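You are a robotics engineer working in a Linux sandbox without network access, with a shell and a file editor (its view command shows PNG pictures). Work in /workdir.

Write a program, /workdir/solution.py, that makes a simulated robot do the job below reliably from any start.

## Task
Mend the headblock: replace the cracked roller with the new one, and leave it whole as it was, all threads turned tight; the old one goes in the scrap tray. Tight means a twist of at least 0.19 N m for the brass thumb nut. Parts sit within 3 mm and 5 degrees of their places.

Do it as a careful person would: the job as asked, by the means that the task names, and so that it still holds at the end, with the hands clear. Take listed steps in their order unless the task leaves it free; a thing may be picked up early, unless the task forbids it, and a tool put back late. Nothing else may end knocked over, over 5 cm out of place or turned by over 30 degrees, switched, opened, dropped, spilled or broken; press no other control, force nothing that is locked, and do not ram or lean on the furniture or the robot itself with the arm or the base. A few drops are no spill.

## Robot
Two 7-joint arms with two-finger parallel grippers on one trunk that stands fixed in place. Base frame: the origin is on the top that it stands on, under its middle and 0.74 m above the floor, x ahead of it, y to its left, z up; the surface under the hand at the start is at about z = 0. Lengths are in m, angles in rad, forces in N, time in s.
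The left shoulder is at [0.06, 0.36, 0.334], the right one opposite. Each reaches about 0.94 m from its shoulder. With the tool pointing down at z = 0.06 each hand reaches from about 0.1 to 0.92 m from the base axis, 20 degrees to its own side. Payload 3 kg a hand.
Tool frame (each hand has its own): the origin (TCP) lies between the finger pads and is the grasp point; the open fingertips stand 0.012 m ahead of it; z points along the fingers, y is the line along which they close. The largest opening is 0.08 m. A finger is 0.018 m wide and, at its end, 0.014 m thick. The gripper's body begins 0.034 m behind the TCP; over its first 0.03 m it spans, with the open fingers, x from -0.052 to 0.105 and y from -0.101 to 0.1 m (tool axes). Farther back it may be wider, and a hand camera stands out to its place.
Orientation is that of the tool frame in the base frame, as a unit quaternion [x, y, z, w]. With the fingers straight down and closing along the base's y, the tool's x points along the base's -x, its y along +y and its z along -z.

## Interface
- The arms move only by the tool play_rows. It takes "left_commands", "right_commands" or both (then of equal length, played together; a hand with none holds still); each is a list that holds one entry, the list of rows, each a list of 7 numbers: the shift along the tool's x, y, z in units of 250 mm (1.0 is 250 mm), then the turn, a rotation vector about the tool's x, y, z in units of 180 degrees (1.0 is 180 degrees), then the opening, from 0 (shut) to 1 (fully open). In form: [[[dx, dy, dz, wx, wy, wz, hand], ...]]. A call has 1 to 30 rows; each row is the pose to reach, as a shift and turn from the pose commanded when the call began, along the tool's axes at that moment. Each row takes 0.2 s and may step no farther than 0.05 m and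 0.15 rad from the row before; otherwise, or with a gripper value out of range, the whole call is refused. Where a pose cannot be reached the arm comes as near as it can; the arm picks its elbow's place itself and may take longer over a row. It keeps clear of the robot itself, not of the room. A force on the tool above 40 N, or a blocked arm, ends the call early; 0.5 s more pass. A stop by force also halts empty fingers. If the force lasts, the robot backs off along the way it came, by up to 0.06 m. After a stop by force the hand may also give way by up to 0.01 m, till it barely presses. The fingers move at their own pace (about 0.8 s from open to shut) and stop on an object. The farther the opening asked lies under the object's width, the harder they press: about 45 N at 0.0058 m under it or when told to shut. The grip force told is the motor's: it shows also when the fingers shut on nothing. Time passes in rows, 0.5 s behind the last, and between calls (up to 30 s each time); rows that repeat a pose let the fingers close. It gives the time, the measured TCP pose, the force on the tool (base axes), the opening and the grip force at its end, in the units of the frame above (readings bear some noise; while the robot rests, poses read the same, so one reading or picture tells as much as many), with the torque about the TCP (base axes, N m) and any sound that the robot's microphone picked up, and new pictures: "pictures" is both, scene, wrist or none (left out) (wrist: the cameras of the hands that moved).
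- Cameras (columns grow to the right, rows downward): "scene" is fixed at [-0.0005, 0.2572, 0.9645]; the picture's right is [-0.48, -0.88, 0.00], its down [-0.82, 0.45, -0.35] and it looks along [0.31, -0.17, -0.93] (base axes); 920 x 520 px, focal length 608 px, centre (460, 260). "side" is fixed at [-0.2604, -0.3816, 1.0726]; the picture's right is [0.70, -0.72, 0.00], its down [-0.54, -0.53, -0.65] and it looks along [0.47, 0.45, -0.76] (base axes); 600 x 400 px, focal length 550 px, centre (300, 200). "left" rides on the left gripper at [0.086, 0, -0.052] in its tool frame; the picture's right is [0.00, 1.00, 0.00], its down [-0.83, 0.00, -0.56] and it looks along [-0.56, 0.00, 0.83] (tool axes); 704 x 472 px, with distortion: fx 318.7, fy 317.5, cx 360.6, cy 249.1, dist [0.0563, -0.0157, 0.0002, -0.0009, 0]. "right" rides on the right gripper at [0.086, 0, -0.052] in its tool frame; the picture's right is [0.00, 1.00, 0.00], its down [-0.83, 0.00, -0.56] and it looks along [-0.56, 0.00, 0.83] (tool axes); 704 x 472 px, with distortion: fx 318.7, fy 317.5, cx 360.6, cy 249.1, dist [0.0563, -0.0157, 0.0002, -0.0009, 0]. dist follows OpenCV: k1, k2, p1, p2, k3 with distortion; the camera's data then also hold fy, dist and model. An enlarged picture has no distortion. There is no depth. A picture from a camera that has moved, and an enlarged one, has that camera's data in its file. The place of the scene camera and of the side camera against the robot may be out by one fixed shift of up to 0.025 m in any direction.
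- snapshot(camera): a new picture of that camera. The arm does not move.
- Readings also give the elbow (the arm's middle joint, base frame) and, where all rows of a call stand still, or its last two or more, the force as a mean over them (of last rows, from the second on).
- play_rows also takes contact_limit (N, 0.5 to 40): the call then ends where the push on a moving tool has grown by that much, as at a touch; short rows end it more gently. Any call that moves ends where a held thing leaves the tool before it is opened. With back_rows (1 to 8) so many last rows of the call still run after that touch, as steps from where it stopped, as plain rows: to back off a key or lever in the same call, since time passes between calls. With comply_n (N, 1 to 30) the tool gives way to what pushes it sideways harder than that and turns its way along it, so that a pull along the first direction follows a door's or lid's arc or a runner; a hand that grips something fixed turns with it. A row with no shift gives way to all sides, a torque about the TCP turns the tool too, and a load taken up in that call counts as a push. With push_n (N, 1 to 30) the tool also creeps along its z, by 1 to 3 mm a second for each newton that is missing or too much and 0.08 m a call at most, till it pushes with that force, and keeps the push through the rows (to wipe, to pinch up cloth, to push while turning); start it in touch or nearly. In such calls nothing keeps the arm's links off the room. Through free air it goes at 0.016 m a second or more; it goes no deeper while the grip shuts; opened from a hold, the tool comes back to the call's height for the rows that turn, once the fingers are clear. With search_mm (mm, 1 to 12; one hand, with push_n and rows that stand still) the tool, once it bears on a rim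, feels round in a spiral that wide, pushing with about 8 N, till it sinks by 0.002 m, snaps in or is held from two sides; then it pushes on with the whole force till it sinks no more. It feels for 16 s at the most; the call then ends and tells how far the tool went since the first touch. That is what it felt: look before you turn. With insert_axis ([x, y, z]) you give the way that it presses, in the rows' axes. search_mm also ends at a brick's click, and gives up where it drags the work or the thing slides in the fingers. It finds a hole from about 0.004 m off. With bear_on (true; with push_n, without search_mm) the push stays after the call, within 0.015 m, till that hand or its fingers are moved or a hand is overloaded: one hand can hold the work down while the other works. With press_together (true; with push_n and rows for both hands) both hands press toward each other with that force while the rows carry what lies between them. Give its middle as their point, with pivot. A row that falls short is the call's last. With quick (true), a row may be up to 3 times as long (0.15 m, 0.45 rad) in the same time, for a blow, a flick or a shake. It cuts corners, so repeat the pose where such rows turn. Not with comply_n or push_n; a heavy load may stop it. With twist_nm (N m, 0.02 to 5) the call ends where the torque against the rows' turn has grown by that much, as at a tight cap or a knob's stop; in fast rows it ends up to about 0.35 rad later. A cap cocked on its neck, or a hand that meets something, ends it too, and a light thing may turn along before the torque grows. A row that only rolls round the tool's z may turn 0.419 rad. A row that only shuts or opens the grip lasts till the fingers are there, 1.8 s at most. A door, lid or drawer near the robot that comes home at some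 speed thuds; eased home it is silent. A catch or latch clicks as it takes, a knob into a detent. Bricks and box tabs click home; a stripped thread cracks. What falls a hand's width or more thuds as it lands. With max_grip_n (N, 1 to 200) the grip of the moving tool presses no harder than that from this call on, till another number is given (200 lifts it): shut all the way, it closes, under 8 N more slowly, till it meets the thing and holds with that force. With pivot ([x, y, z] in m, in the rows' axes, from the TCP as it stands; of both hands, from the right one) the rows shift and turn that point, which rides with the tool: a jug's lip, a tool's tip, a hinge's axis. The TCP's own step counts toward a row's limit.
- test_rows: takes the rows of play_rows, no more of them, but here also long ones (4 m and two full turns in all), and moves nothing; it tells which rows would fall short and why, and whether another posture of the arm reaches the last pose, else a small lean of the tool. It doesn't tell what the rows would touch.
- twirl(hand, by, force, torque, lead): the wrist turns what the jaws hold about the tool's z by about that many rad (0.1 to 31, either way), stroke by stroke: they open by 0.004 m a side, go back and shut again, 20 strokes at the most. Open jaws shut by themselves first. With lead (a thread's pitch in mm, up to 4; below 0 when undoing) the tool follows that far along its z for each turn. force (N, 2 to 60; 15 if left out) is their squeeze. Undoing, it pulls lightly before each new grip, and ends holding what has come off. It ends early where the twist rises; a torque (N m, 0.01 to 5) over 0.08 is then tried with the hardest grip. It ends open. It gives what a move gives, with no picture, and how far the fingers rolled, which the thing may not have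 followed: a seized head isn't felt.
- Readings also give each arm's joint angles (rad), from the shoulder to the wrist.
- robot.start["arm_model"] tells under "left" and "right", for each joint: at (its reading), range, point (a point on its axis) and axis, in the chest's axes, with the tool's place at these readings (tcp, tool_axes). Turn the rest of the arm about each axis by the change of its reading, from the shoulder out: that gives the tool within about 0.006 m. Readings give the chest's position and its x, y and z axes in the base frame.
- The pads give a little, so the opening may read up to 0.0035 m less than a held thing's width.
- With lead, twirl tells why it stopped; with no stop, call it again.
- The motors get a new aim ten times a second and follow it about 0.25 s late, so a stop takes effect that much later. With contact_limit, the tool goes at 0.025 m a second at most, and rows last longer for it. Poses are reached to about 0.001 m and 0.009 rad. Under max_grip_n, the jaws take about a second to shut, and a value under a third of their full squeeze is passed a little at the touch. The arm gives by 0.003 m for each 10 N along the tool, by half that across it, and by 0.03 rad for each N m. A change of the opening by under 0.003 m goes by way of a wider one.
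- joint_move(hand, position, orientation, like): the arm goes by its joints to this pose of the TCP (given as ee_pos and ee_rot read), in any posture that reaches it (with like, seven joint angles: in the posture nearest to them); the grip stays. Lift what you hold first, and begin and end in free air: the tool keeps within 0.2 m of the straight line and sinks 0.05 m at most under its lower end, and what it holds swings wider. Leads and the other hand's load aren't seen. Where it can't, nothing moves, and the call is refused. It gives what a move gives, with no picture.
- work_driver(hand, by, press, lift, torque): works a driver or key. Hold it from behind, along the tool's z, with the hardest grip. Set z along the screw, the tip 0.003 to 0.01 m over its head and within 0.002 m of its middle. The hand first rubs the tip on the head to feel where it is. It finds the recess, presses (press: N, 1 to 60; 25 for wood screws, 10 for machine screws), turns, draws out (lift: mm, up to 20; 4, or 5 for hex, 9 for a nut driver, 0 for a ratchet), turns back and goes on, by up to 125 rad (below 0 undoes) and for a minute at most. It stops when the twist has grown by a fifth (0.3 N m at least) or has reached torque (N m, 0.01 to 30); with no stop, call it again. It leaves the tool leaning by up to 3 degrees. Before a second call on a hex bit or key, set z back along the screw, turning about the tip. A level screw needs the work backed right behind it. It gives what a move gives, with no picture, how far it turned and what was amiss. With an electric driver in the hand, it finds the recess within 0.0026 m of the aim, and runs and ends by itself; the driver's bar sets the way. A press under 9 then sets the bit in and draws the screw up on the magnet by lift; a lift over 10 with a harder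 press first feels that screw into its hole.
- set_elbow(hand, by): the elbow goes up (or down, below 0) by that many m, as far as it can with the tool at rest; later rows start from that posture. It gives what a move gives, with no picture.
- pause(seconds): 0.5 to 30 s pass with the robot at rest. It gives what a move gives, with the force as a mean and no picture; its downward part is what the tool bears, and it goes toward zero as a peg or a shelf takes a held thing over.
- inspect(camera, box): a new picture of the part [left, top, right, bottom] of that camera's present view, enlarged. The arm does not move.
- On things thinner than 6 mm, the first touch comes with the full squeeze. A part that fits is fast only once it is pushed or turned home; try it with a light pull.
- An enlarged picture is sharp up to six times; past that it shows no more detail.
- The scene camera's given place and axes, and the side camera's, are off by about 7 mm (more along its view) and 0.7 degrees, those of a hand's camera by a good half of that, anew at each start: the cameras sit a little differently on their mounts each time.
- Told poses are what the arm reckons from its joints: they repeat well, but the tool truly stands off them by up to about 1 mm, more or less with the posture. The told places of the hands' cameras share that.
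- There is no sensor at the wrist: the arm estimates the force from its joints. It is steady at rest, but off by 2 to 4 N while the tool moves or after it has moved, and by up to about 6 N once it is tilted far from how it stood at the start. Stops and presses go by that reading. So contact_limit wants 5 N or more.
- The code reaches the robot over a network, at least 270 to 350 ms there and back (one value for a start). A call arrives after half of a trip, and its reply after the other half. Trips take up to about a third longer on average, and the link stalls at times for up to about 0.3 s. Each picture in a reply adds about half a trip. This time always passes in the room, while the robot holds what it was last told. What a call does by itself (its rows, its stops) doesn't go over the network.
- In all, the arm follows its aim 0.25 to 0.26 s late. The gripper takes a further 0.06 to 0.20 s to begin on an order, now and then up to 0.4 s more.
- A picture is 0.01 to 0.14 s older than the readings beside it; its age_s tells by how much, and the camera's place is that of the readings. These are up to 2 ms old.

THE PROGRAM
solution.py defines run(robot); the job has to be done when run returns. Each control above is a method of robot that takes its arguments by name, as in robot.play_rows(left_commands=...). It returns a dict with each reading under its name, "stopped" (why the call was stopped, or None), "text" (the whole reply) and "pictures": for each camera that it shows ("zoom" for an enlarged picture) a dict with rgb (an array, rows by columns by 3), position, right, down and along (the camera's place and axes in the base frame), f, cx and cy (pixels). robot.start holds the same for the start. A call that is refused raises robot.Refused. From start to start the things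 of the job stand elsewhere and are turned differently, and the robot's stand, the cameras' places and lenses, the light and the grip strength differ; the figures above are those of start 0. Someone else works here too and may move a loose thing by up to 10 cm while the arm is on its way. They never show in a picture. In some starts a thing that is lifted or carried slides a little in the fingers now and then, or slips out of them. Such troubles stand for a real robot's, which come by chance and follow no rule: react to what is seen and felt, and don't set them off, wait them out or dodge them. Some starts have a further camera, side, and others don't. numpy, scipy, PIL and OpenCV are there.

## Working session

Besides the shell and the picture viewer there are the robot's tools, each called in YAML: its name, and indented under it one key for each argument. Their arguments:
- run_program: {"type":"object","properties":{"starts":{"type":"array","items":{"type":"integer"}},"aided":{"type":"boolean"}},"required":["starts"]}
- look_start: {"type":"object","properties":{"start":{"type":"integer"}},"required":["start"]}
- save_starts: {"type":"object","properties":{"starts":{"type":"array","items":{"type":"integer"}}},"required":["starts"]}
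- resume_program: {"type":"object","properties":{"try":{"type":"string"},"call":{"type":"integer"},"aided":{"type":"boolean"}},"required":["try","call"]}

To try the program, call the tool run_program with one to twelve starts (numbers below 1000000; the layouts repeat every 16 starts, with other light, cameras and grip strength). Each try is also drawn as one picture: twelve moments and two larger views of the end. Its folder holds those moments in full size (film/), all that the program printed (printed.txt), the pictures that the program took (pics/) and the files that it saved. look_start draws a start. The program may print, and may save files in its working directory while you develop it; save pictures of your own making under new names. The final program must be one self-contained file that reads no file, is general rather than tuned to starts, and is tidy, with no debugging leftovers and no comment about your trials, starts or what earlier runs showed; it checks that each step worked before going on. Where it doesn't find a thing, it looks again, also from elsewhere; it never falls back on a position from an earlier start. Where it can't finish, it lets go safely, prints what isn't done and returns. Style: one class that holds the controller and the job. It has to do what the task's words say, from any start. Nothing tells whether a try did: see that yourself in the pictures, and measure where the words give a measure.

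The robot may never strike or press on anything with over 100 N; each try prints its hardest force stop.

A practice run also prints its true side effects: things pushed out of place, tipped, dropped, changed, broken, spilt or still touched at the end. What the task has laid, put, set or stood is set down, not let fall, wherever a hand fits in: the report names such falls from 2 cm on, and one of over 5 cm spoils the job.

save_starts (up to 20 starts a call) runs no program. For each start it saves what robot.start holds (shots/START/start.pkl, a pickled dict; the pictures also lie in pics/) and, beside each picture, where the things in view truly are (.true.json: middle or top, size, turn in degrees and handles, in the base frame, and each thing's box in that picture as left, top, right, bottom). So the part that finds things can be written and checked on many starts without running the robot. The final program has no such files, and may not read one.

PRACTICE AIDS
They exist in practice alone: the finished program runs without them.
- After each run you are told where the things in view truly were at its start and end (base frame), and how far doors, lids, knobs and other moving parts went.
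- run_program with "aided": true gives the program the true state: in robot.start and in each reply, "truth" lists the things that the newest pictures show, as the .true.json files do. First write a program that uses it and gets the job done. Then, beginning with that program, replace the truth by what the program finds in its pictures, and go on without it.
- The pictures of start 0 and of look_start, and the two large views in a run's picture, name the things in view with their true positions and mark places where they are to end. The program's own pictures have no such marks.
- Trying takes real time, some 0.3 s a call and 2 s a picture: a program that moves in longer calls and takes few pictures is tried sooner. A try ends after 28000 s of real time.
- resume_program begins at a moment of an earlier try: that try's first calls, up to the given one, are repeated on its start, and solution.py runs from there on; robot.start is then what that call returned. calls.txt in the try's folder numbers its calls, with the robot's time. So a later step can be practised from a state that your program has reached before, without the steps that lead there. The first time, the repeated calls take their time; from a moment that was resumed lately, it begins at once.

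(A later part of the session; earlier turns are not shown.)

View /workdir/tmp/m0.png

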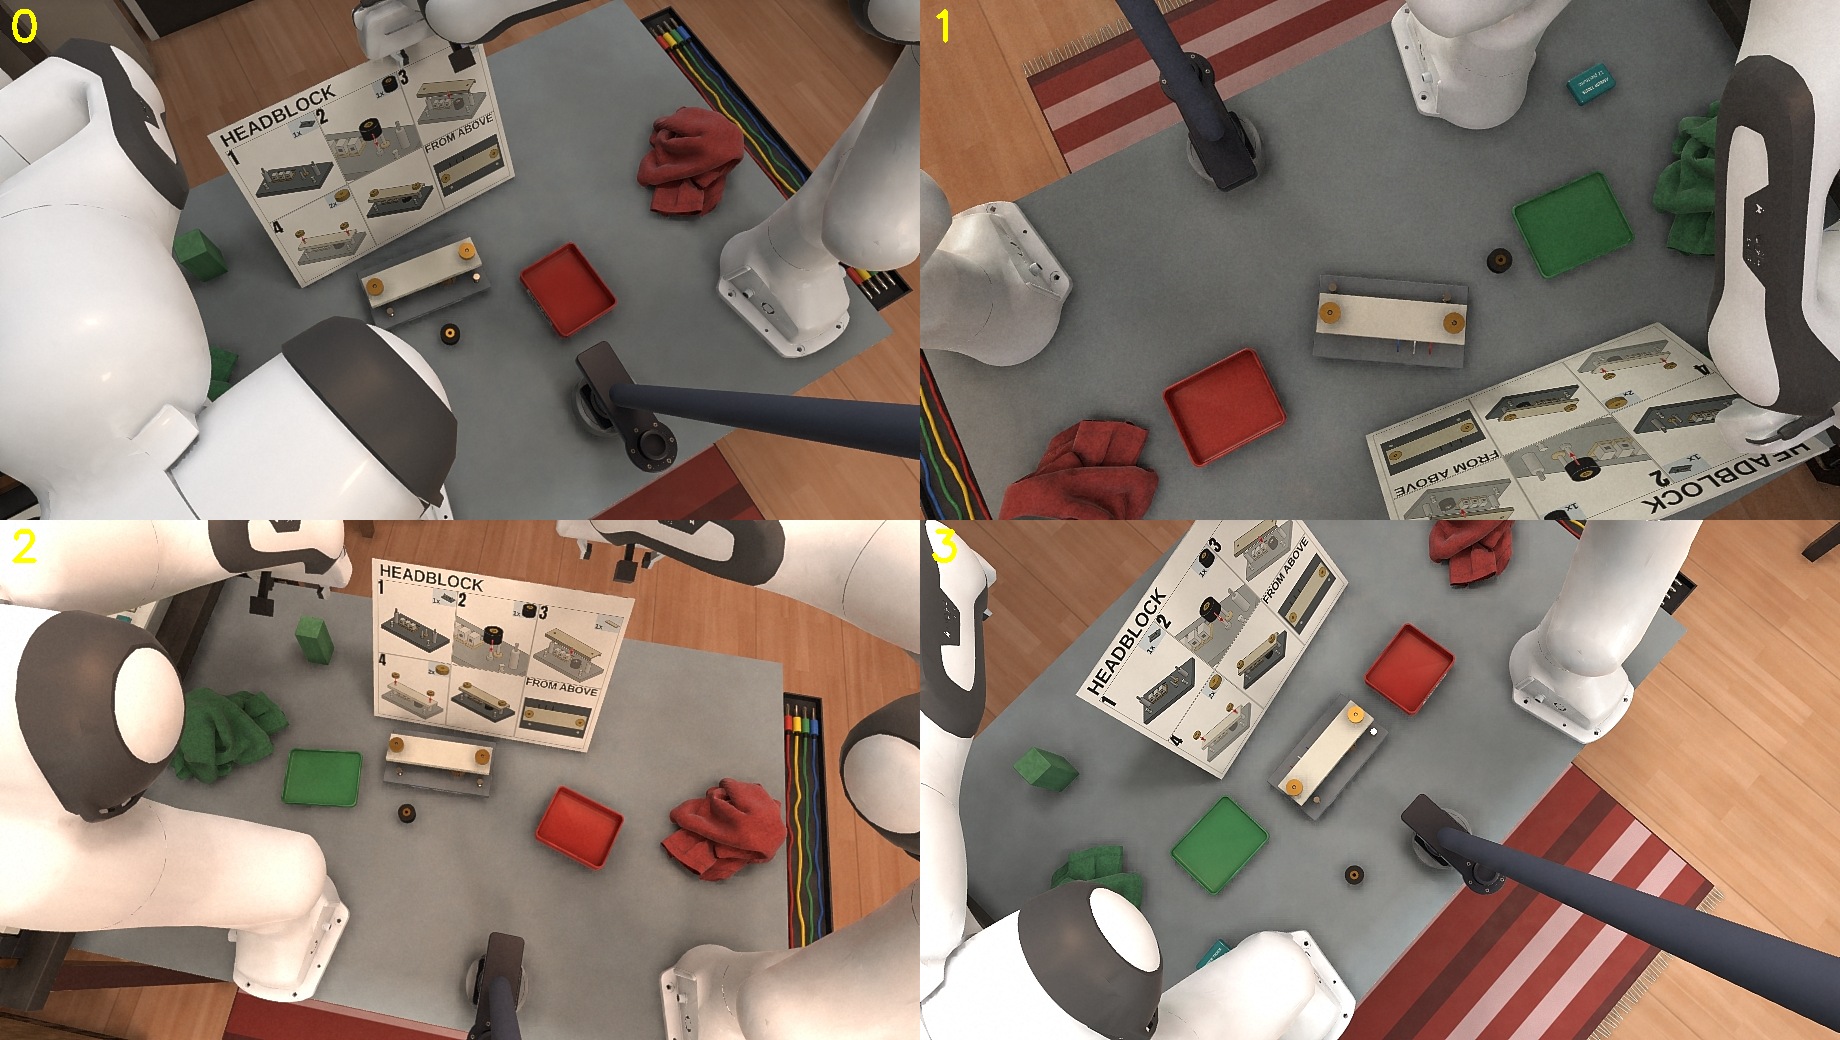

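View /workdir/tmp/m1.png

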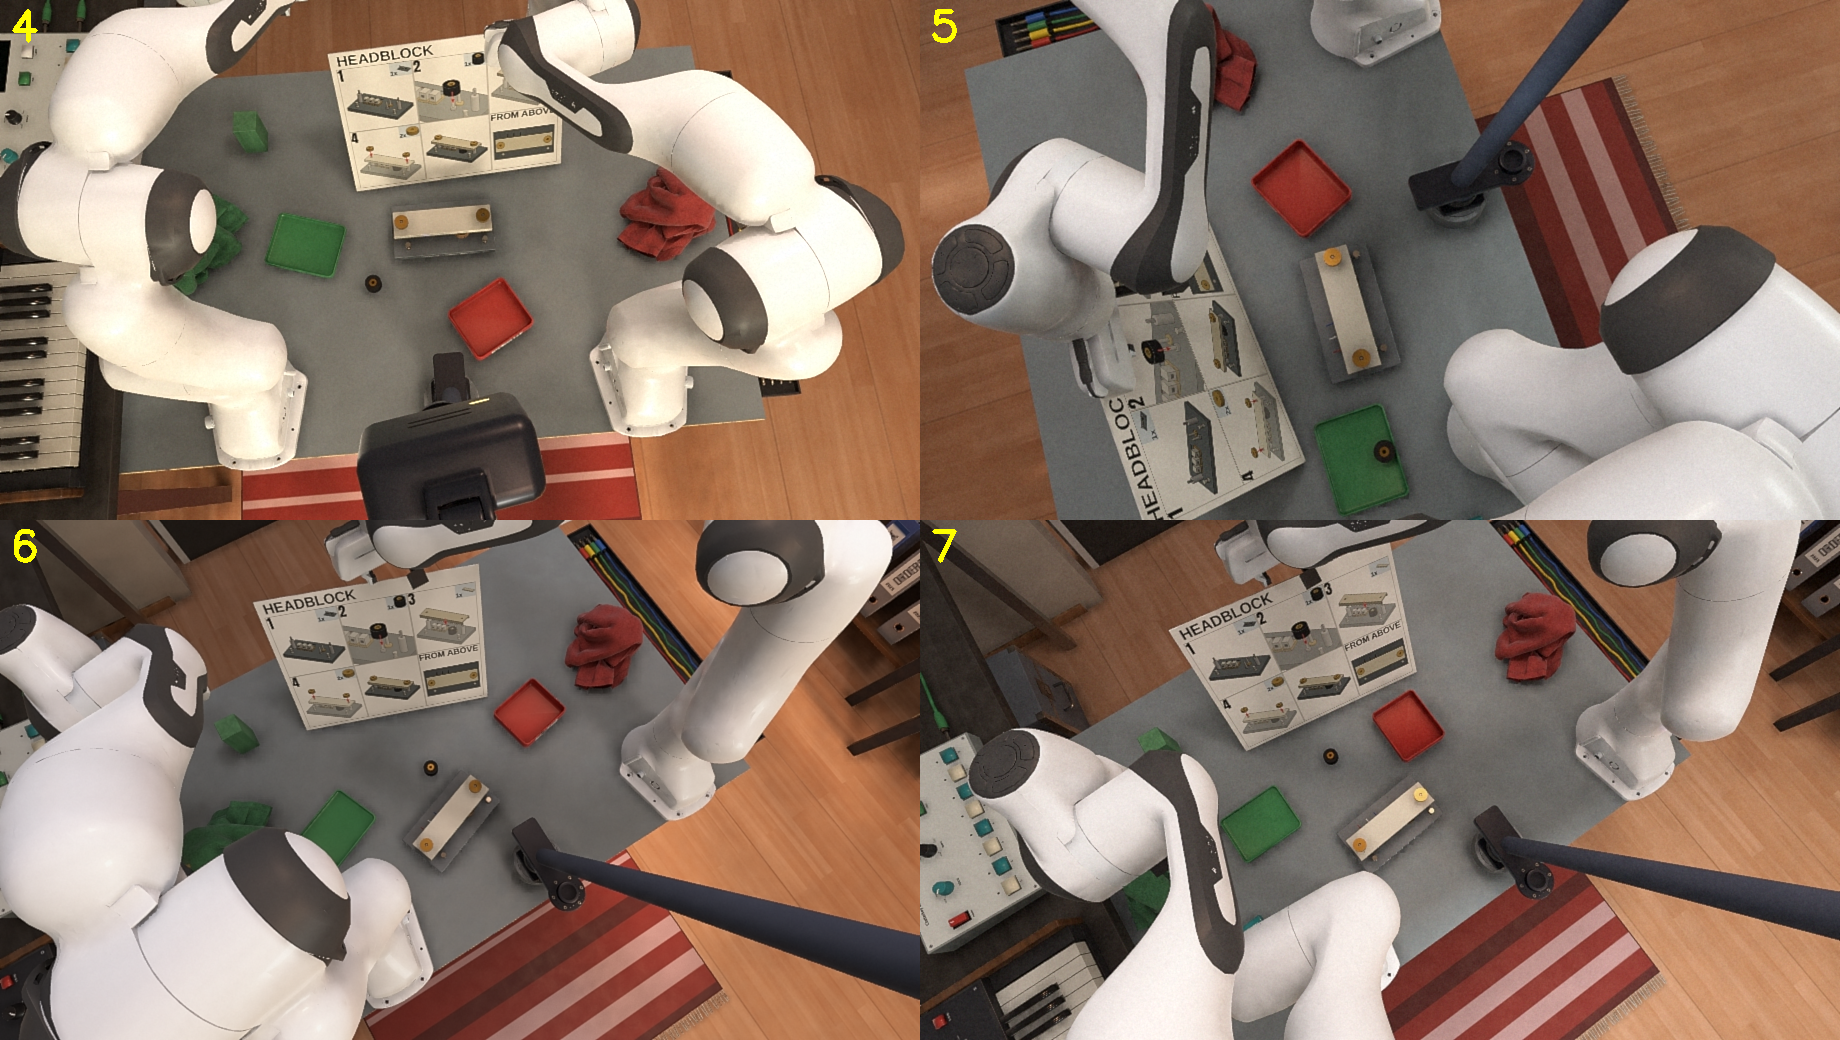

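View /workdir/tmp/m2.png

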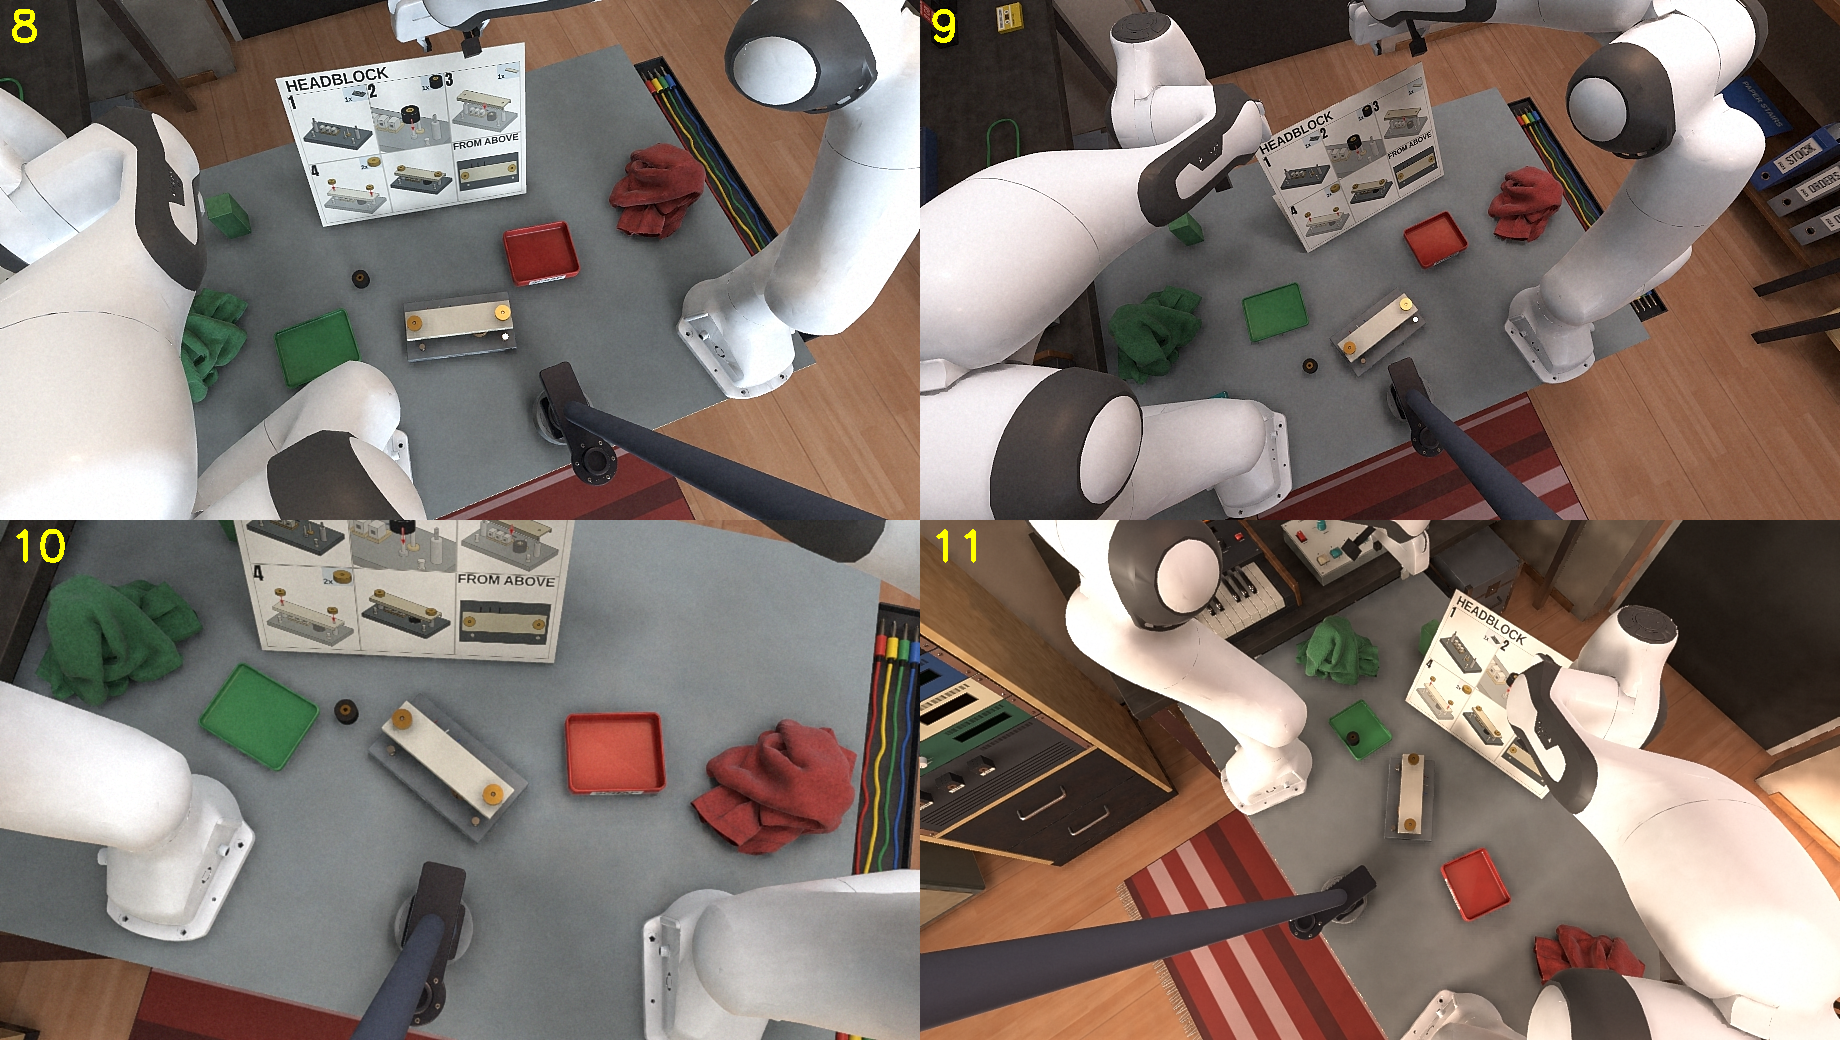

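View /workdir/tmp/m3.png

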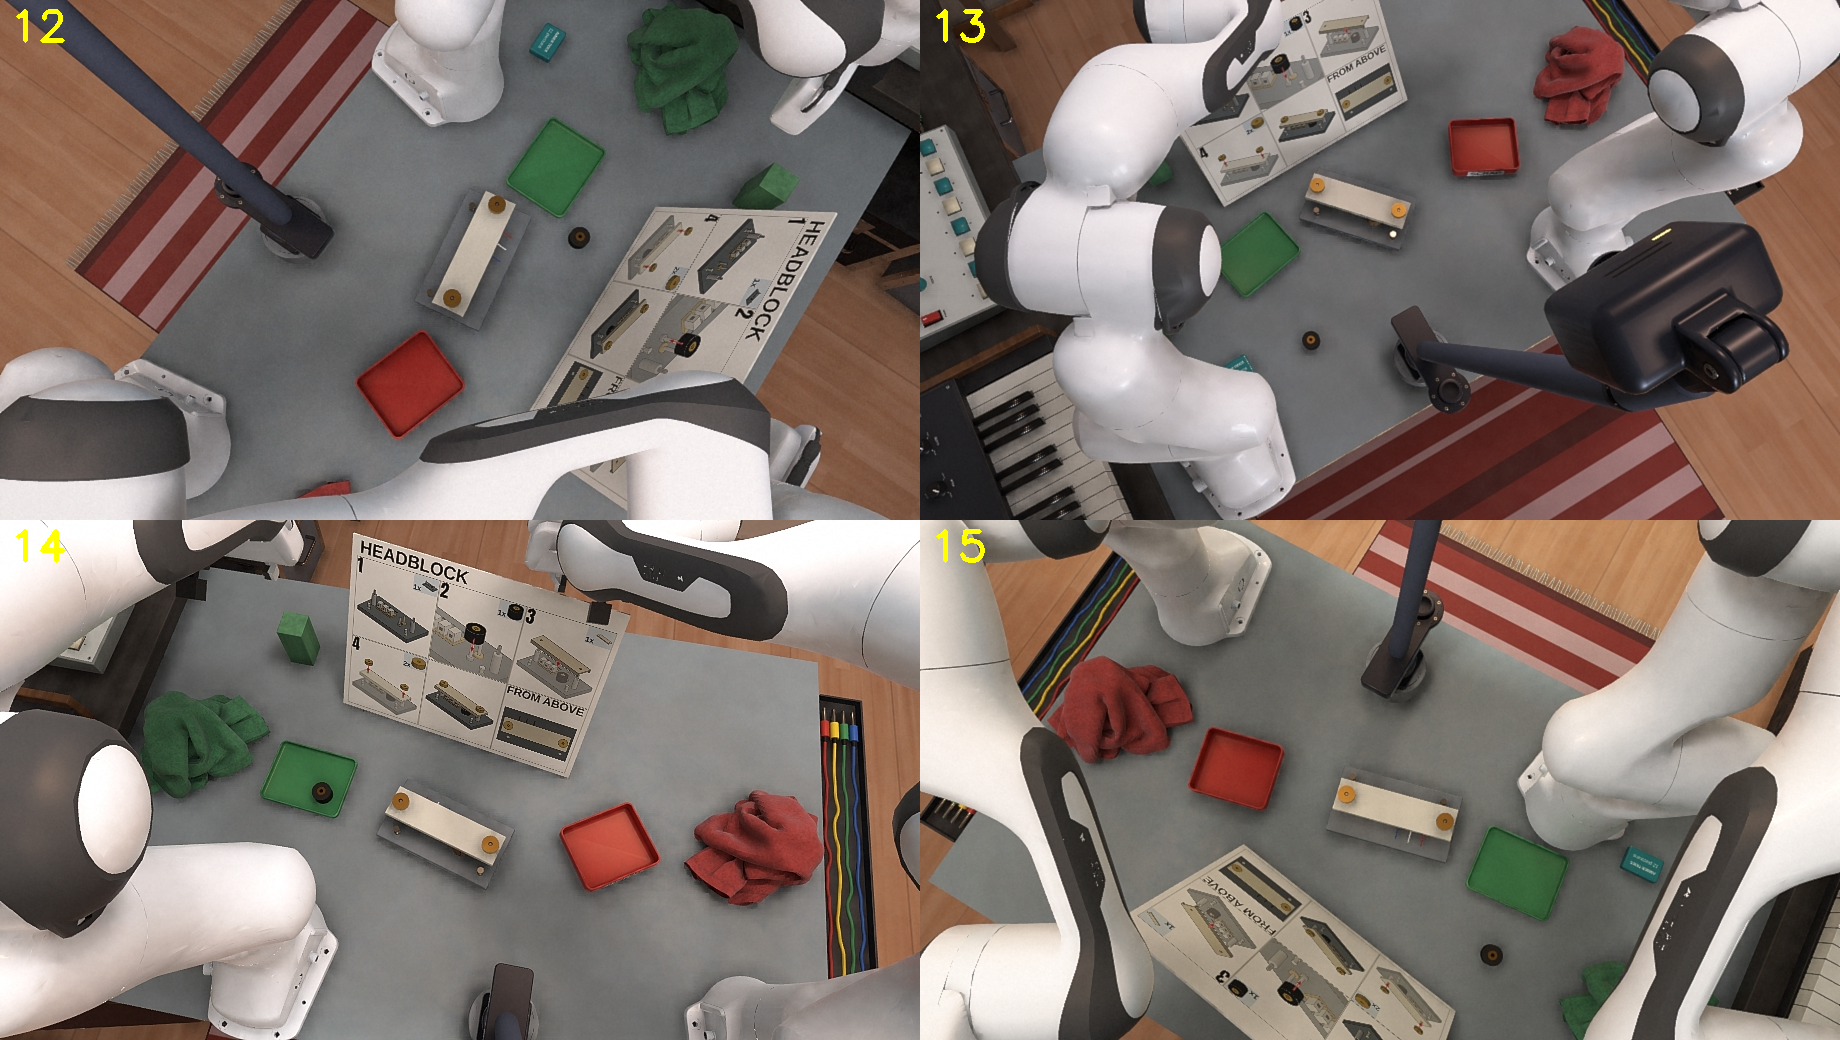

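```bash
cd /workdir; mkdir -p dev; cat > dev/base.py <<'EOF'
import numpy as np, cv2, pickle, json
from scipy.spatial.transform import Rotation as Rot

def down(yaw, lean=0.0):
    """tool pointing down; yaw 0: tool x along base -x; lean turns about the tool's y"""
    return Rot.from_euler('z', yaw).as_matrix() @ np.diag([-1., 1., -1.]) @ Rot.from_euler('y', lean).as_matrix()

class B:
    def __init__(s, robot):
        s.r = robot; s.last = robot.start; s.grip = {h: min(1., robot.start[h+'_gripper_width']/0.08) for h in ('left','right')}; s.n = 0
    def pose(s, h):
        return np.array(s.last[h+'_ee_pos']), Rot.from_quat(s.last[h+'_ee_rot']).as_matrix()
    def call(s, name, **kw):
        rep = getattr(s.r, name)(**kw)
        if 'left_ee_pos' in rep: s.last = rep
        return rep
    def show(s, h, tag=''):
        l = s.last
        p, R = s.pose(h)
        print(tag, 't', l['time_s'], 'p', p, 'yaw', round(np.degrees(np.arctan2(-R[1,0], -R[0,0])),2), 'z', R[:,2].round(4), 'F', l[h+'_wrist_force'], 'T', l[h+'_wrist_torque'], 'w', l[h+'_gripper_width'], l[h+'_finger_force'], 'q', l[h+'_joint angles'], 'stop', l['stopped'])
        extra = [x for x in l['text'].split('\n') if not x.startswith(('left_', 'right_', 'chest', 'time_s'))]
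        if extra: print('    >>', ' | '.join(extra))
    def move(s, h, p=None, R=None, grip=None, step=0.03, turn=0.14, hold=0, **kw):
        p0, R0 = s.pose(h)
        p = p0 if p is None else np.array(p, float); R = R0 if R is None else R
        if grip is not None: s.grip[h] = grip
        d = R0.T @ (p - p0); w = Rot.from_matrix(R0.T @ R).as_rotvec()
        n = int(max(1, np.ceil(np.linalg.norm(d)/step), np.ceil(np.linalg.norm(w)/turn)))
        if n + hold > 30:
            f = 0.5
            s.move(h, p0 + f*(p-p0), R0 @ Rot.from_rotvec(w*f).as_matrix(), None, step, turn, 0, **kw)
            return s.move(h, p, R, None, step, turn, hold, **kw)
        rows = [[*(d*k/n/0.25), *(w*k/n/np.pi), s.grip[h]] for k in range(1, n+1)]
        rows += [rows[-1]]*hold
        return s.call('play_rows', **{h+'_commands': [[[float(x) for x in r] for r in rows]]}, **kw)
    def go(s, h, p=None, R=None, **kw):
        s.move(h, p, R, **kw)
        for i in range(2):
            p0, R0 = s.pose(h)
            if p is not None and np.linalg.norm(p0-p) > 0.0003 and not s.last['stopped']: s.move(h, p, R)
    def save(s, rep, cam, tag):
        pic = dict(rep['pictures'][cam]); pic['readings'] = {k: v for k, v in s.last.items() if k not in ('pictures', 'text', 'arm_model')}
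        pic['truth'] = rep.get('truth')
        pickle.dump(pic, open(f'{tag}.pkl', 'wb'))
        return pic
    def snap(s, cam, tag):
        return s.save(s.call('snapshot', camera=cam), cam, tag)
    def zoom(s, cam, box, tag):
        return s.save(s.call('inspect', camera=cam, box=[int(b) for b in box]), 'zoom', tag)

def project(pic, P):
    d = np.asarray(P, float) - pic['position']
    z = d @ pic['along']; x = d @ pic['right'] / z; y = d @ pic['down'] / z
    if 'dist' in pic:
        k1, k2, p1, p2, k3 = pic['dist']; r2 = x*x+y*y; g = 1+k1*r2+k2*r2*r2+k3*r2**3
        x, y = x*g+2*p1*x*y+p2*(r2+2*x*x), y*g+p1*(r2+2*y*y)+2*p2*x*y
    return np.stack([pic['cx']+pic['f']*x, pic['cy']+pic.get('fy', pic['f'])*y], -1)

def things(rep, name):
    t = rep['truth']
    if isinstance(t, dict): t = t['things']
    return [x for x in t if x['name'] == name]
EOF
cat > dev/e1.py <<'EOF'
def run(robot):
    b = B(robot)
    print(json.dumps(robot.start['truth'])[:1500])
    hb = things(robot.start, 'headblock')[0]; c = np.array(hb['centre']); yaw = np.radians(hb['yaw']+90)
    lf = things(robot.start, 'headblock leaflet')[0]
    b.zoom('scene', [205, 30, 525, 295], 'leaflet')
    h = 'left'
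    R = down(yaw)
    b.go(h, [0.35, 0.3, 0.33], R); b.show(h)
    b.go(h, [c[0]+0.02, c[1], 0.2], R); b.show(h)
    pic = b.snap(h, 'v0')
    print({k: v for k, v in pic.items() if k not in ('rgb','readings','truth')})
    b.go(h, [c[0]+0.02, c[1], 0.11], R); b.show(h)
    pic = b.snap(h, 'v1')
    z = b.zoom(h, [100, 150, 400, 400], 'z1')
    print({k: (v if k!='rgb' else v.shape) for k, v in z.items() if k not in ('readings','truth')})
    b.go(h, [c[0]-0.06, c[1], 0.10], R); b.show(h)
    pic = b.snap(h, 'v2')
    b.go(h, [c[0], c[1], 0.15], R); b.show(h)
    b.go(h, [c[0], c[1]+0.08, 0.11], down(yaw-1.4)); b.show(h)
    pic = b.snap(h, 'v3')
    rep = b.call('test_rows', left_commands=[[[0,0,0,0,0,0.9,1]]]); print(rep)
    rep = b.call('test_rows', left_commands=[[[0,0,0,0,0,-0.9,1]]]); print(rep)
EOF
cat dev/base.py dev/e1.py > solution.py
```

```text
(no output)
```

run_program:
  starts: [0]
  aided: true

```text
start 0: the program ran to its end; ended at 25 s after 22 calls; force stops 0; side effects: none; picture: runs/002_start0/film.png
truly, at the start (base frame, m): headblock middle [0.311, 0.155, 0.035], turned -96.0 degrees; new roller middle [0.209, 0.159, 0.01], turned -91.0 degrees; head cover middle [0.311, 0.155, 0.053], turned -96.0 degrees; brass thumb nut middle [0.319, 0.233, 0.065], turned -96.0 degrees; brass thumb nut middle [0.303, 0.078, 0.065], turned -96.0 degrees; cracked roller middle [0.296, 0.121, 0.034], turned -96.0 degrees; scrap tray top [0.183, -0.045, 0.004], turned -176.0 degrees; headblock leaflet middle [0.501, 0.133, 0.133], turned -88.0 degrees; green tile block middle [0.51, 0.46, 0.048], turned 89.0 degrees; green tour shirt middle [0.293, 0.591, 0.032], its own corners (two of the hem, then the upper outer ends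) [[0.214, 0.587, 0.001], [0.286, 0.595, 0.001], [0.342, 0.493, 0.001], [0.238, 0.668, 0.001]], the middle of its top edge [0.377, 0.569, 0.005], 20% lying open; step three key middle [0.477, 0.789, 0.123], slid to -0.0 (shut 0.0, open 0.003); step two key middle [0.435, 0.789, 0.123], slid to -0.0 (shut 0.0, open 0.003); step four key middle [0.519, 0.789, 0.123], slid to -0.0 (shut 0.0, open 0.003); step one key middle [0.393, 0.789, 0.123], slid to -0.0 (shut 0.0, open 0.003); step five key middle [0.561, 0.789, 0.123], slid to -0.0 (shut 0.0, open 0.003); step six key middle [0.603, 0.789, 0.123], slid to -0.0 (shut 0.0, open 0.003)
truly, at the end (base frame, m): headblock middle [0.311, 0.155, 0.035], turned -96.0 degrees; new roller middle [0.209, 0.159, 0.01], turned -91.0 degrees; head cover middle [0.311, 0.155, 0.053], turned -96.0 degrees; brass thumb nut middle [0.319, 0.233, 0.065], turned -96.0 degrees; brass thumb nut middle [0.303, 0.078, 0.065], turned -96.0 degrees; cracked roller middle [0.296, 0.121, 0.034], turned -96.0 degrees; scrap tray top [0.183, -0.045, 0.004], turned -176.0 degrees; green spares tray middle [0.22, 0.361, 0.006], turned -78.0 degrees; headblock leaflet middle [0.501, 0.133, 0.133], turned -88.0 degrees; green tile block middle [0.51, 0.46, 0.048], turned 89.0 degrees; scrap tray middle [0.183, -0.045, 0.014], turned -176.0 degrees; green tour shirt middle [0.293, 0.591, 0.032], its own corners (two of the hem, then the upper outer ends) [[0.214, 0.587, 0.001], [0.286, 0.595, 0.001], [0.342, 0.493, 0.001], [0.238, 0.668, 0.001]], the middle of its top edge [0.377, 0.569, 0.005], 20% lying open
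truly, parts that move: step three key slides from 0 (shut) to 3 (open) mm: -0 at the start, -0 to -0 on the way, -0 at the end; step two key slides from 0 (shut) to 3 (open) mm: -0 at the start, -0 to -0 on the way, -0 at the end; step four key slides from 0 (shut) to 3 (open) mm: -0 at the start, -0 to -0 on the way, -0 at the end; step one key slides from 0 (shut) to 3 (open) mm: -0 at the start, -0 to -0 on the way, -0 at the end; step five key slides from 0 (shut) to 3 (open) mm: -0 at the start, -0 to -0 on the way, -0 at the end; step six key slides from 0 (shut) to 3 (open) mm: -0 at the start, -0 to -0 on the way, -0 at the end
oot_top_z': [0.0, 0.095]}, {'name': 'scrap tray', 'centre': [0.183, -0.045, 0.014], 'size': [0.13, 0.11, 0.028], 'yaw': -176.0, 'tilt': 0, 'foot_top_z': [0.0, 0.028]}, {'name': 'green tour shirt', 'centre': [0.293, 0.591, 0.032], 'corners': [[0.192, 0.642, 0.004], [0.34, 0.474, 0.008], [0.392, 0.547, 0.002], [0.222, 0.691, 0.004]], 'top_z': 0.111, 'own_corners': [[0.214, 0.587, 0.001], [0.286, 0.595, 0.001], [0.342, 0.493, 0.001], [0.238, 0.668, 0.001]], 'lies_open': 0.2, 'neck': [0.377, 0.569, 0.005]}], 'pictures': {}}
{'stopped': None, 'text': 'every row is in reach', 'every row is in reach': '', 'truth': [{'name': 'headblock', 'centre': [0.311, 0.155, 0.035], 'size': [0.2, 0.11, 0.07], 'yaw': -96.0, 'tilt': 0, 'foot_top_z': [0.0, 0.07]}, {'name': 'new roller', 'centre': [0.209, 0.159, 0.01], 'size': [0.032, 0.03, 0.02], 'yaw': -91.0, 'tilt': 0, 'foot_top_z': [0.0, 0.02]}, {'name': 'head cover', 'centre': [0.311, 0.155, 0.053], 'size': [0.188, 0.05, 0.011], 'yaw': -96.0, 'tilt': 0, 'foot_top_z': [0.047, 0.058]}, {'name': 'brass thumb nut', 'centre': [0.319, 0.233, 0.065], 'size': [0.027, 0.027, 0.014], 'yaw': -96.0, 'tilt': 0, 'foot_top_z':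 [0.058, 0.072]}, {'name': 'brass thumb nut', 'centre': [0.303, 0.078, 0.065], 'size': [0.027, 0.027, 0.014], 'yaw': -96.0, 'tilt': 0, 'foot_top_z': [0.058, 0.072]}, {'name': 'cracked roller', 'centre': [0.296, 0.121, 0.034], 'size': [0.032, 0.03, 0.02], 'yaw': -96.0, 'tilt': 0, 'foot_top_z': [0.024, 0.044]}, {'name': 'scrap tray', 'top': [0.183, -0.045, 0.004], 'size': [0.124, 0.104], 'yaw': -176.0}, {'name': 'green spares tray', 'centre': [0.22, 0.361, 0.006], 'size': [0.14, 0.11, 0.012], 'yaw': -78.0, 'tilt': 0, 'foot_top_z': [0.0, 0.012]}, {'name': 'headblock leaflet', 'centre': [0.501, 0.133, 0.133], 'size': [0.42, 0.193, 0.265], 'yaw': -88.0, 'tilt': 0, 'foot_top_z': [0.0, 0.265]}, {'name': 'green tile block', 'centre': [0.51, 0.46, 0.048], 'size': [0.045, 0.045, 0.095], 'yaw': 89.0, 'tilt': 0, 'foot_top_z': [0.0, 0.095]}, {'name': 'scrap tray', 'centre': [0.183, -0.045, 0.014], 'size': [0.13, 0.11, 0.028], 'yaw': -176.0, 'tilt': 0, 'foot_top_z': [0.0, 0.028]}, {'name': 'green tour shirt', 'centre': [0.293, 0.591, 0.032], 'corners': [[0.192, 0.642, 0.004], [0.34, 0.474, 0.008], [0.392, 0.547, 0.002], [0.222, 0.691, 0.004]], 'top_z': 0.111, 'own_corners': [[0.214, 0.587, 0.001], [0.286, 0.595, 0.001], [0.342, 0.493, 0.001], [0.238, 0.668, 0.001]], 'lies_open': 0.2, 'neck': [0.377, 0.569, 0.005]}], 'pictures': {}}
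```

```bash
cd /workdir/runs/002_start0; ls -R . | head -60; cut -c1-420 printed.txt; cat calls.txt | cut -c1-200
```

```text
.:
calls.txt
film
film.png
leaflet.pkl
pics
printed.txt
solution.py
v0.pkl
v1.pkl
v2.pkl
v3.pkl
z1.pkl

./film:
00_0s.png
01_0s.png
02_6s.png
03_6s.png
04_12s.png
05_12s.png
06_17s.png
07_17s.png
08_23s.png
09_23s.png
10_25s.png
11_25s.png

./pics:
000_left.json
000_left.png
000_right.json
000_right.png
000_scene.json
000_scene.png
000_side.json
000_side.png
001_zoom.json
001_zoom.png
008_left.json
008_left.png
012_left.json
012_left.png
013_zoom.json
013_zoom.png
017_left.json
017_left.png
024_left.json
024_left.png
[{"name": "headblock", "centre": [0.311, 0.155, 0.035], "size": [0.2, 0.11, 0.07], "yaw": -96.0, "tilt": 0, "foot_top_z": [0.0, 0.07]}, {"name": "new roller", "centre": [0.209, 0.159, 0.01], "size": [0.032, 0.03, 0.02], "yaw": -91.0, "tilt": 0, "foot_top_z": [0.0, 0.02]}, {"name": "head cover", "centre": [0.311, 0.155, 0.053], "size": [0.188, 0.05, 0.011], "yaw": -96.0, "tilt": 0, "foot_top_z": [0.047, 0.058]}, {"nam
 t 4.0 p [0.3499 0.3001 0.3298] yaw -6.07 z [ 1.e-04  2.e-03 -1.e+00] F [0.7, 0.5, 0.2] T [-0.08, 0.06, -0.28] w 0.08 0.1 q [-0.045, -0.853, 0.229, 2.793, 0.183, 1.194, -0.068] stop None
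    >> left joints allow a turn about the tool's z of: [4.712, -2.618]
 t 8.3 p [0.3308 0.155  0.2008] yaw -5.96 z [-0.0023 -0.0059 -1.    ] F [0.5, 0.5, -0.6] T [0.0, -0.1, 0.08] w 0.08 0.0 q [0.115, -0.487, 0.609, 2.869, 0.426, 0.726, 0.234] stop None
    >> left joints allow a turn about the tool's z of: [4.887, -2.269]
{'position': array([0.2449, 0.1642, 0.2518]), 'right': array([ 0.1051,  0.9944, -0.0075]), 'down': array([ 0.8246, -0.083 ,  0.5596]), 'along': array([ 0.5558, -0.0649, -0.8288]), 'f': 318.7, 'cx': 360.6, 'cy': 249.1, 'fy': 317.5, 'dist': array([ 0.0563, -0.0157,  0.0002, -0.0009,  0.    ]), 'model': 'radial', 'age_s': 0.019}
 t 11.5 p [0.3309 0.155  0.1099] yaw -6.07 z [-0.0038  0.0042 -1.    ] F [0.3, -0.5, 0.0] T [-0.13, 0.04, 0.07] w 0.08 0.0 q [-0.037, -0.115, 0.752, 2.908, 0.243, 0.332, 0.375] stop None
    >> left joints allow a turn about the tool's z of: [4.189, -2.269]
{'position': array([0.2447, 0.1637, 0.161 ]), 'right': array([0.1065, 0.9943, 0.0024]), 'down': array([ 0.8242, -0.0896,  0.5592]), 'along': array([ 0.5562, -0.0575, -0.8291]), 'f': 607.4, 'cx': 555.1, 'cy': 188.4, 'age_s': 0.027, 'rgb': (474, 704, 3)}
 t 16.4 p [0.2513 0.1555 0.1007] yaw -5.84 z [ 0.0039 -0.0022 -1.    ] F [0.0, -0.3, -0.4] T [0.05, -0.04, -0.12] w 0.08 0.1 q [-0.03, -0.326, 1.141, 3.035, 0.899, 0.379, 0.126] stop None
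    >> left joints allow a turn about the tool's z of: [3.665, -2.094]
 t 20.4 p [0.3113 0.1548 0.1502] yaw -5.96 z [ 0.0019 -0.0021 -1.    ] F [0.2, 0.2, -0.2] T [-0.1, -0.03, -0.1] w 0.08 0.0 q [-0.136, -0.461, 1.002, 2.92, 0.717, 0.604, 0.087] stop None
    >> left joints allow a turn about the tool's z of: [4.887, -2.269]
 t 23.4 p [0.3111 0.2352 0.1099] yaw -86.6 z [-1.0e-04  2.8e-03 -1.0e+00] F [0.3, -1.5, -0.2] T [0.27, -0.05, 0.09] w 0.08 0.0 q [-0.363, -0.401, 1.124, 3.032, 0.916, 0.459, -1.648] stop None
    >> left joints allow a turn about the tool's z of: [1.92, -4.014]
{'stopped': None, 'text': 'left hand would fall short: row 1 (row 1: joint 4, 7 at its end (1 is at the shoulder); short by 0.001 m and 0.803 rad; another posture of the arm reaches the last pose)', 'left hand would fall short': 'row 1 (row 1: joint 4, 7 at its end (1 is at the shoulder); short by 0.001 m and 0.803 rad; another posture of the arm reaches the last pose)', 'truth': [{'name': 'headblock', 'centre': [0.3
{'stopped': None, 'text': 'every row is in reach', 'every row is in reach': '', 'truth': [{'name': 'headblock', 'centre': [0.311, 0.155, 0.035], 'size': [0.2, 0.11, 0.07], 'yaw': -96.0, 'tilt': 0, 'foot_top_z': [0.0, 0.07]}, {'name': 'new roller', 'centre': [0.209, 0.159, 0.01], 'size': [0.032, 0.03, 0.02], 'yaw': -91.0, 'tilt': 0, 'foot_top_z': [0.0, 0.02]}, {'name': 'head cover', 'centre': [0.311, 0.155, 0.053], 's
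1 0.2 s inspect
2 3.0 s play_rows
3 4.0 s play_rows
4 6.2 s play_rows
5 7.3 s play_rows
6 8.3 s play_rows
7 8.7 s snapshot
8 10.5 s play_rows
9 11.5 s play_rows
10 11.8 s snapshot
11 12.3 s inspect
12 14.2 s play_rows
13 15.2 s play_rows
14 16.4 s play_rows
15 16.7 s snapshot
16 18.3 s play_rows
17 19.3 s play_rows
18 20.4 s play_rows
19 23.4 s play_rows
20 23.7 s snapshot
21 24.2 s test_rows
22 24.6 s test_rows
```

View /workdir/runs/002_start0/pics/001_zoom.png

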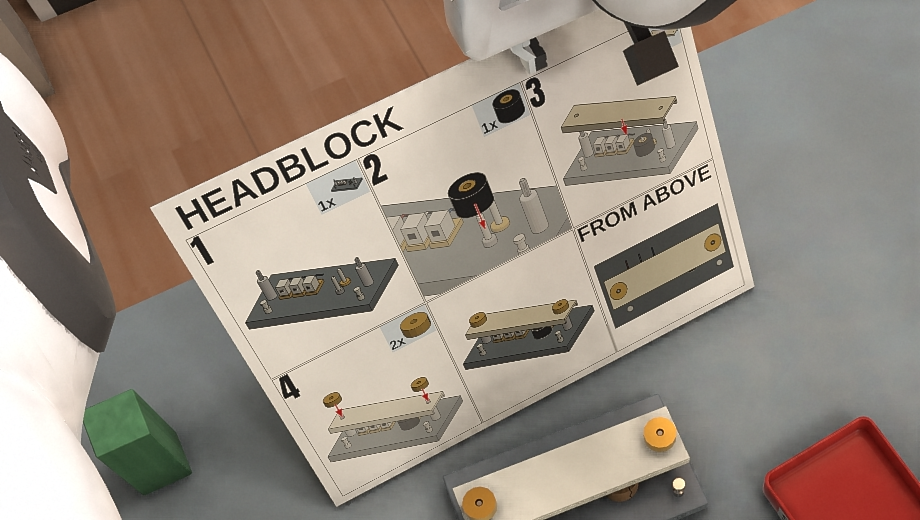

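```bash
cd /workdir; cat > dev/mont.py <<'EOF'
import sys, cv2, numpy as np
# usage: mont.py out cols scale files...
out, cols, sc = sys.argv[1], int(sys.argv[2]), float(sys.argv[3])
ims = []
for f in sys.argv[4:]:
    im = cv2.imread(f); im = cv2.resize(im, None, fx=sc, fy=sc, interpolation=cv2.INTER_AREA)
    cv2.putText(im, '/'.join(f.split('/')[-3::2])[-32:], (4, 14), 0, 0.45, (0, 255, 255), 1); ims.append(im)
H = max(i.shape[0] for i in ims); W = max(i.shape[1] for i in ims)
rows = (len(ims)+cols-1)//cols
M = np.zeros((rows*H, cols*W, 3), np.uint8)
for k, im in enumerate(ims): M[k//cols*H:k//cols*H+im.shape[0], k%cols*W:k%cols*W+im.shape[1]] = im
cv2.imwrite(out, M)
EOF
cd runs/002_start0/pics; python3 /workdir/dev/mont.py /workdir/tmp/a.png 2 1 012_left.png 013_zoom.png 017_left.png 024_left.png
```

```text
(no output)
```

View /workdir/tmp/a.png

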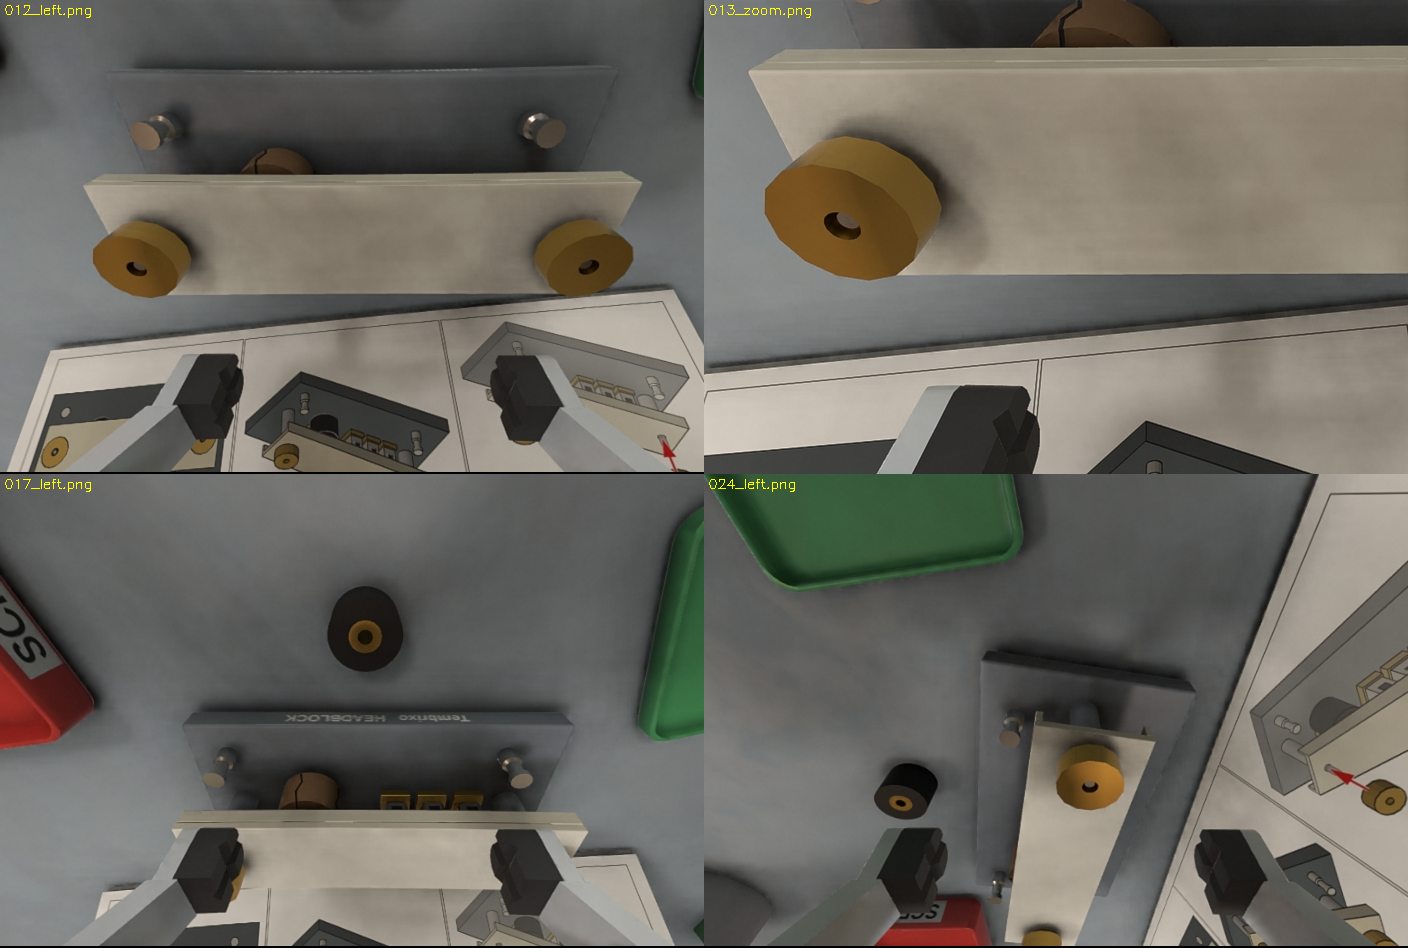

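```bash
cd /workdir
cat > dev/e2.py <<'EOF'
def run(robot):
    b = B(robot)
    hb = things(robot.start, 'headblock')[0]; c = np.array(hb['centre']); yaw = np.radians(hb['yaw']+90)
    nuts = sorted([np.array(n['centre']) for n in things(robot.start, 'brass thumb nut')], key=lambda p: p[1])
    h = 'right'
    R = down(yaw)
    def tr():
        print('   truth', [(t['name'][-6:], t['centre'], t['yaw'], t['tilt']) for t in b.call('snapshot', camera='scene')['truth'] if t['name'] in ('brass thumb nut','headblock','head cover')])
    n = nuts[0]
    b.go(h, [0.38, n[1], 0.30], R); b.show(h)
    b.go(h, [n[0], n[1], 0.10], R); b.show(h)
    b.zoom(h, [160, 220, 560, 472], 'z0')
    b.go(h, [n[0], n[1], 0.0725], R); b.show(h)
    b.zoom(h, [160, 220, 560, 472], 'z1')
    b.move(h, grip=0.0, max_grip_n=20); b.show(h)
    b.zoom(h, [260, 320, 460, 472], 'z2')
    tr()
    for i in range(8):
        rep = b.call('twirl', hand=h, by=-6.28, force=30, lead=-1.0); b.show(h, 'twirl')
        b.zoom(h, [260, 320, 460, 472], f'z3_{i}')
        tr()
        if 'came off' in rep['text'] or 'come off' in rep['text']: break
EOF
cat dev/base.py dev/e2.py > solution.py
```

```text
(no output)
```

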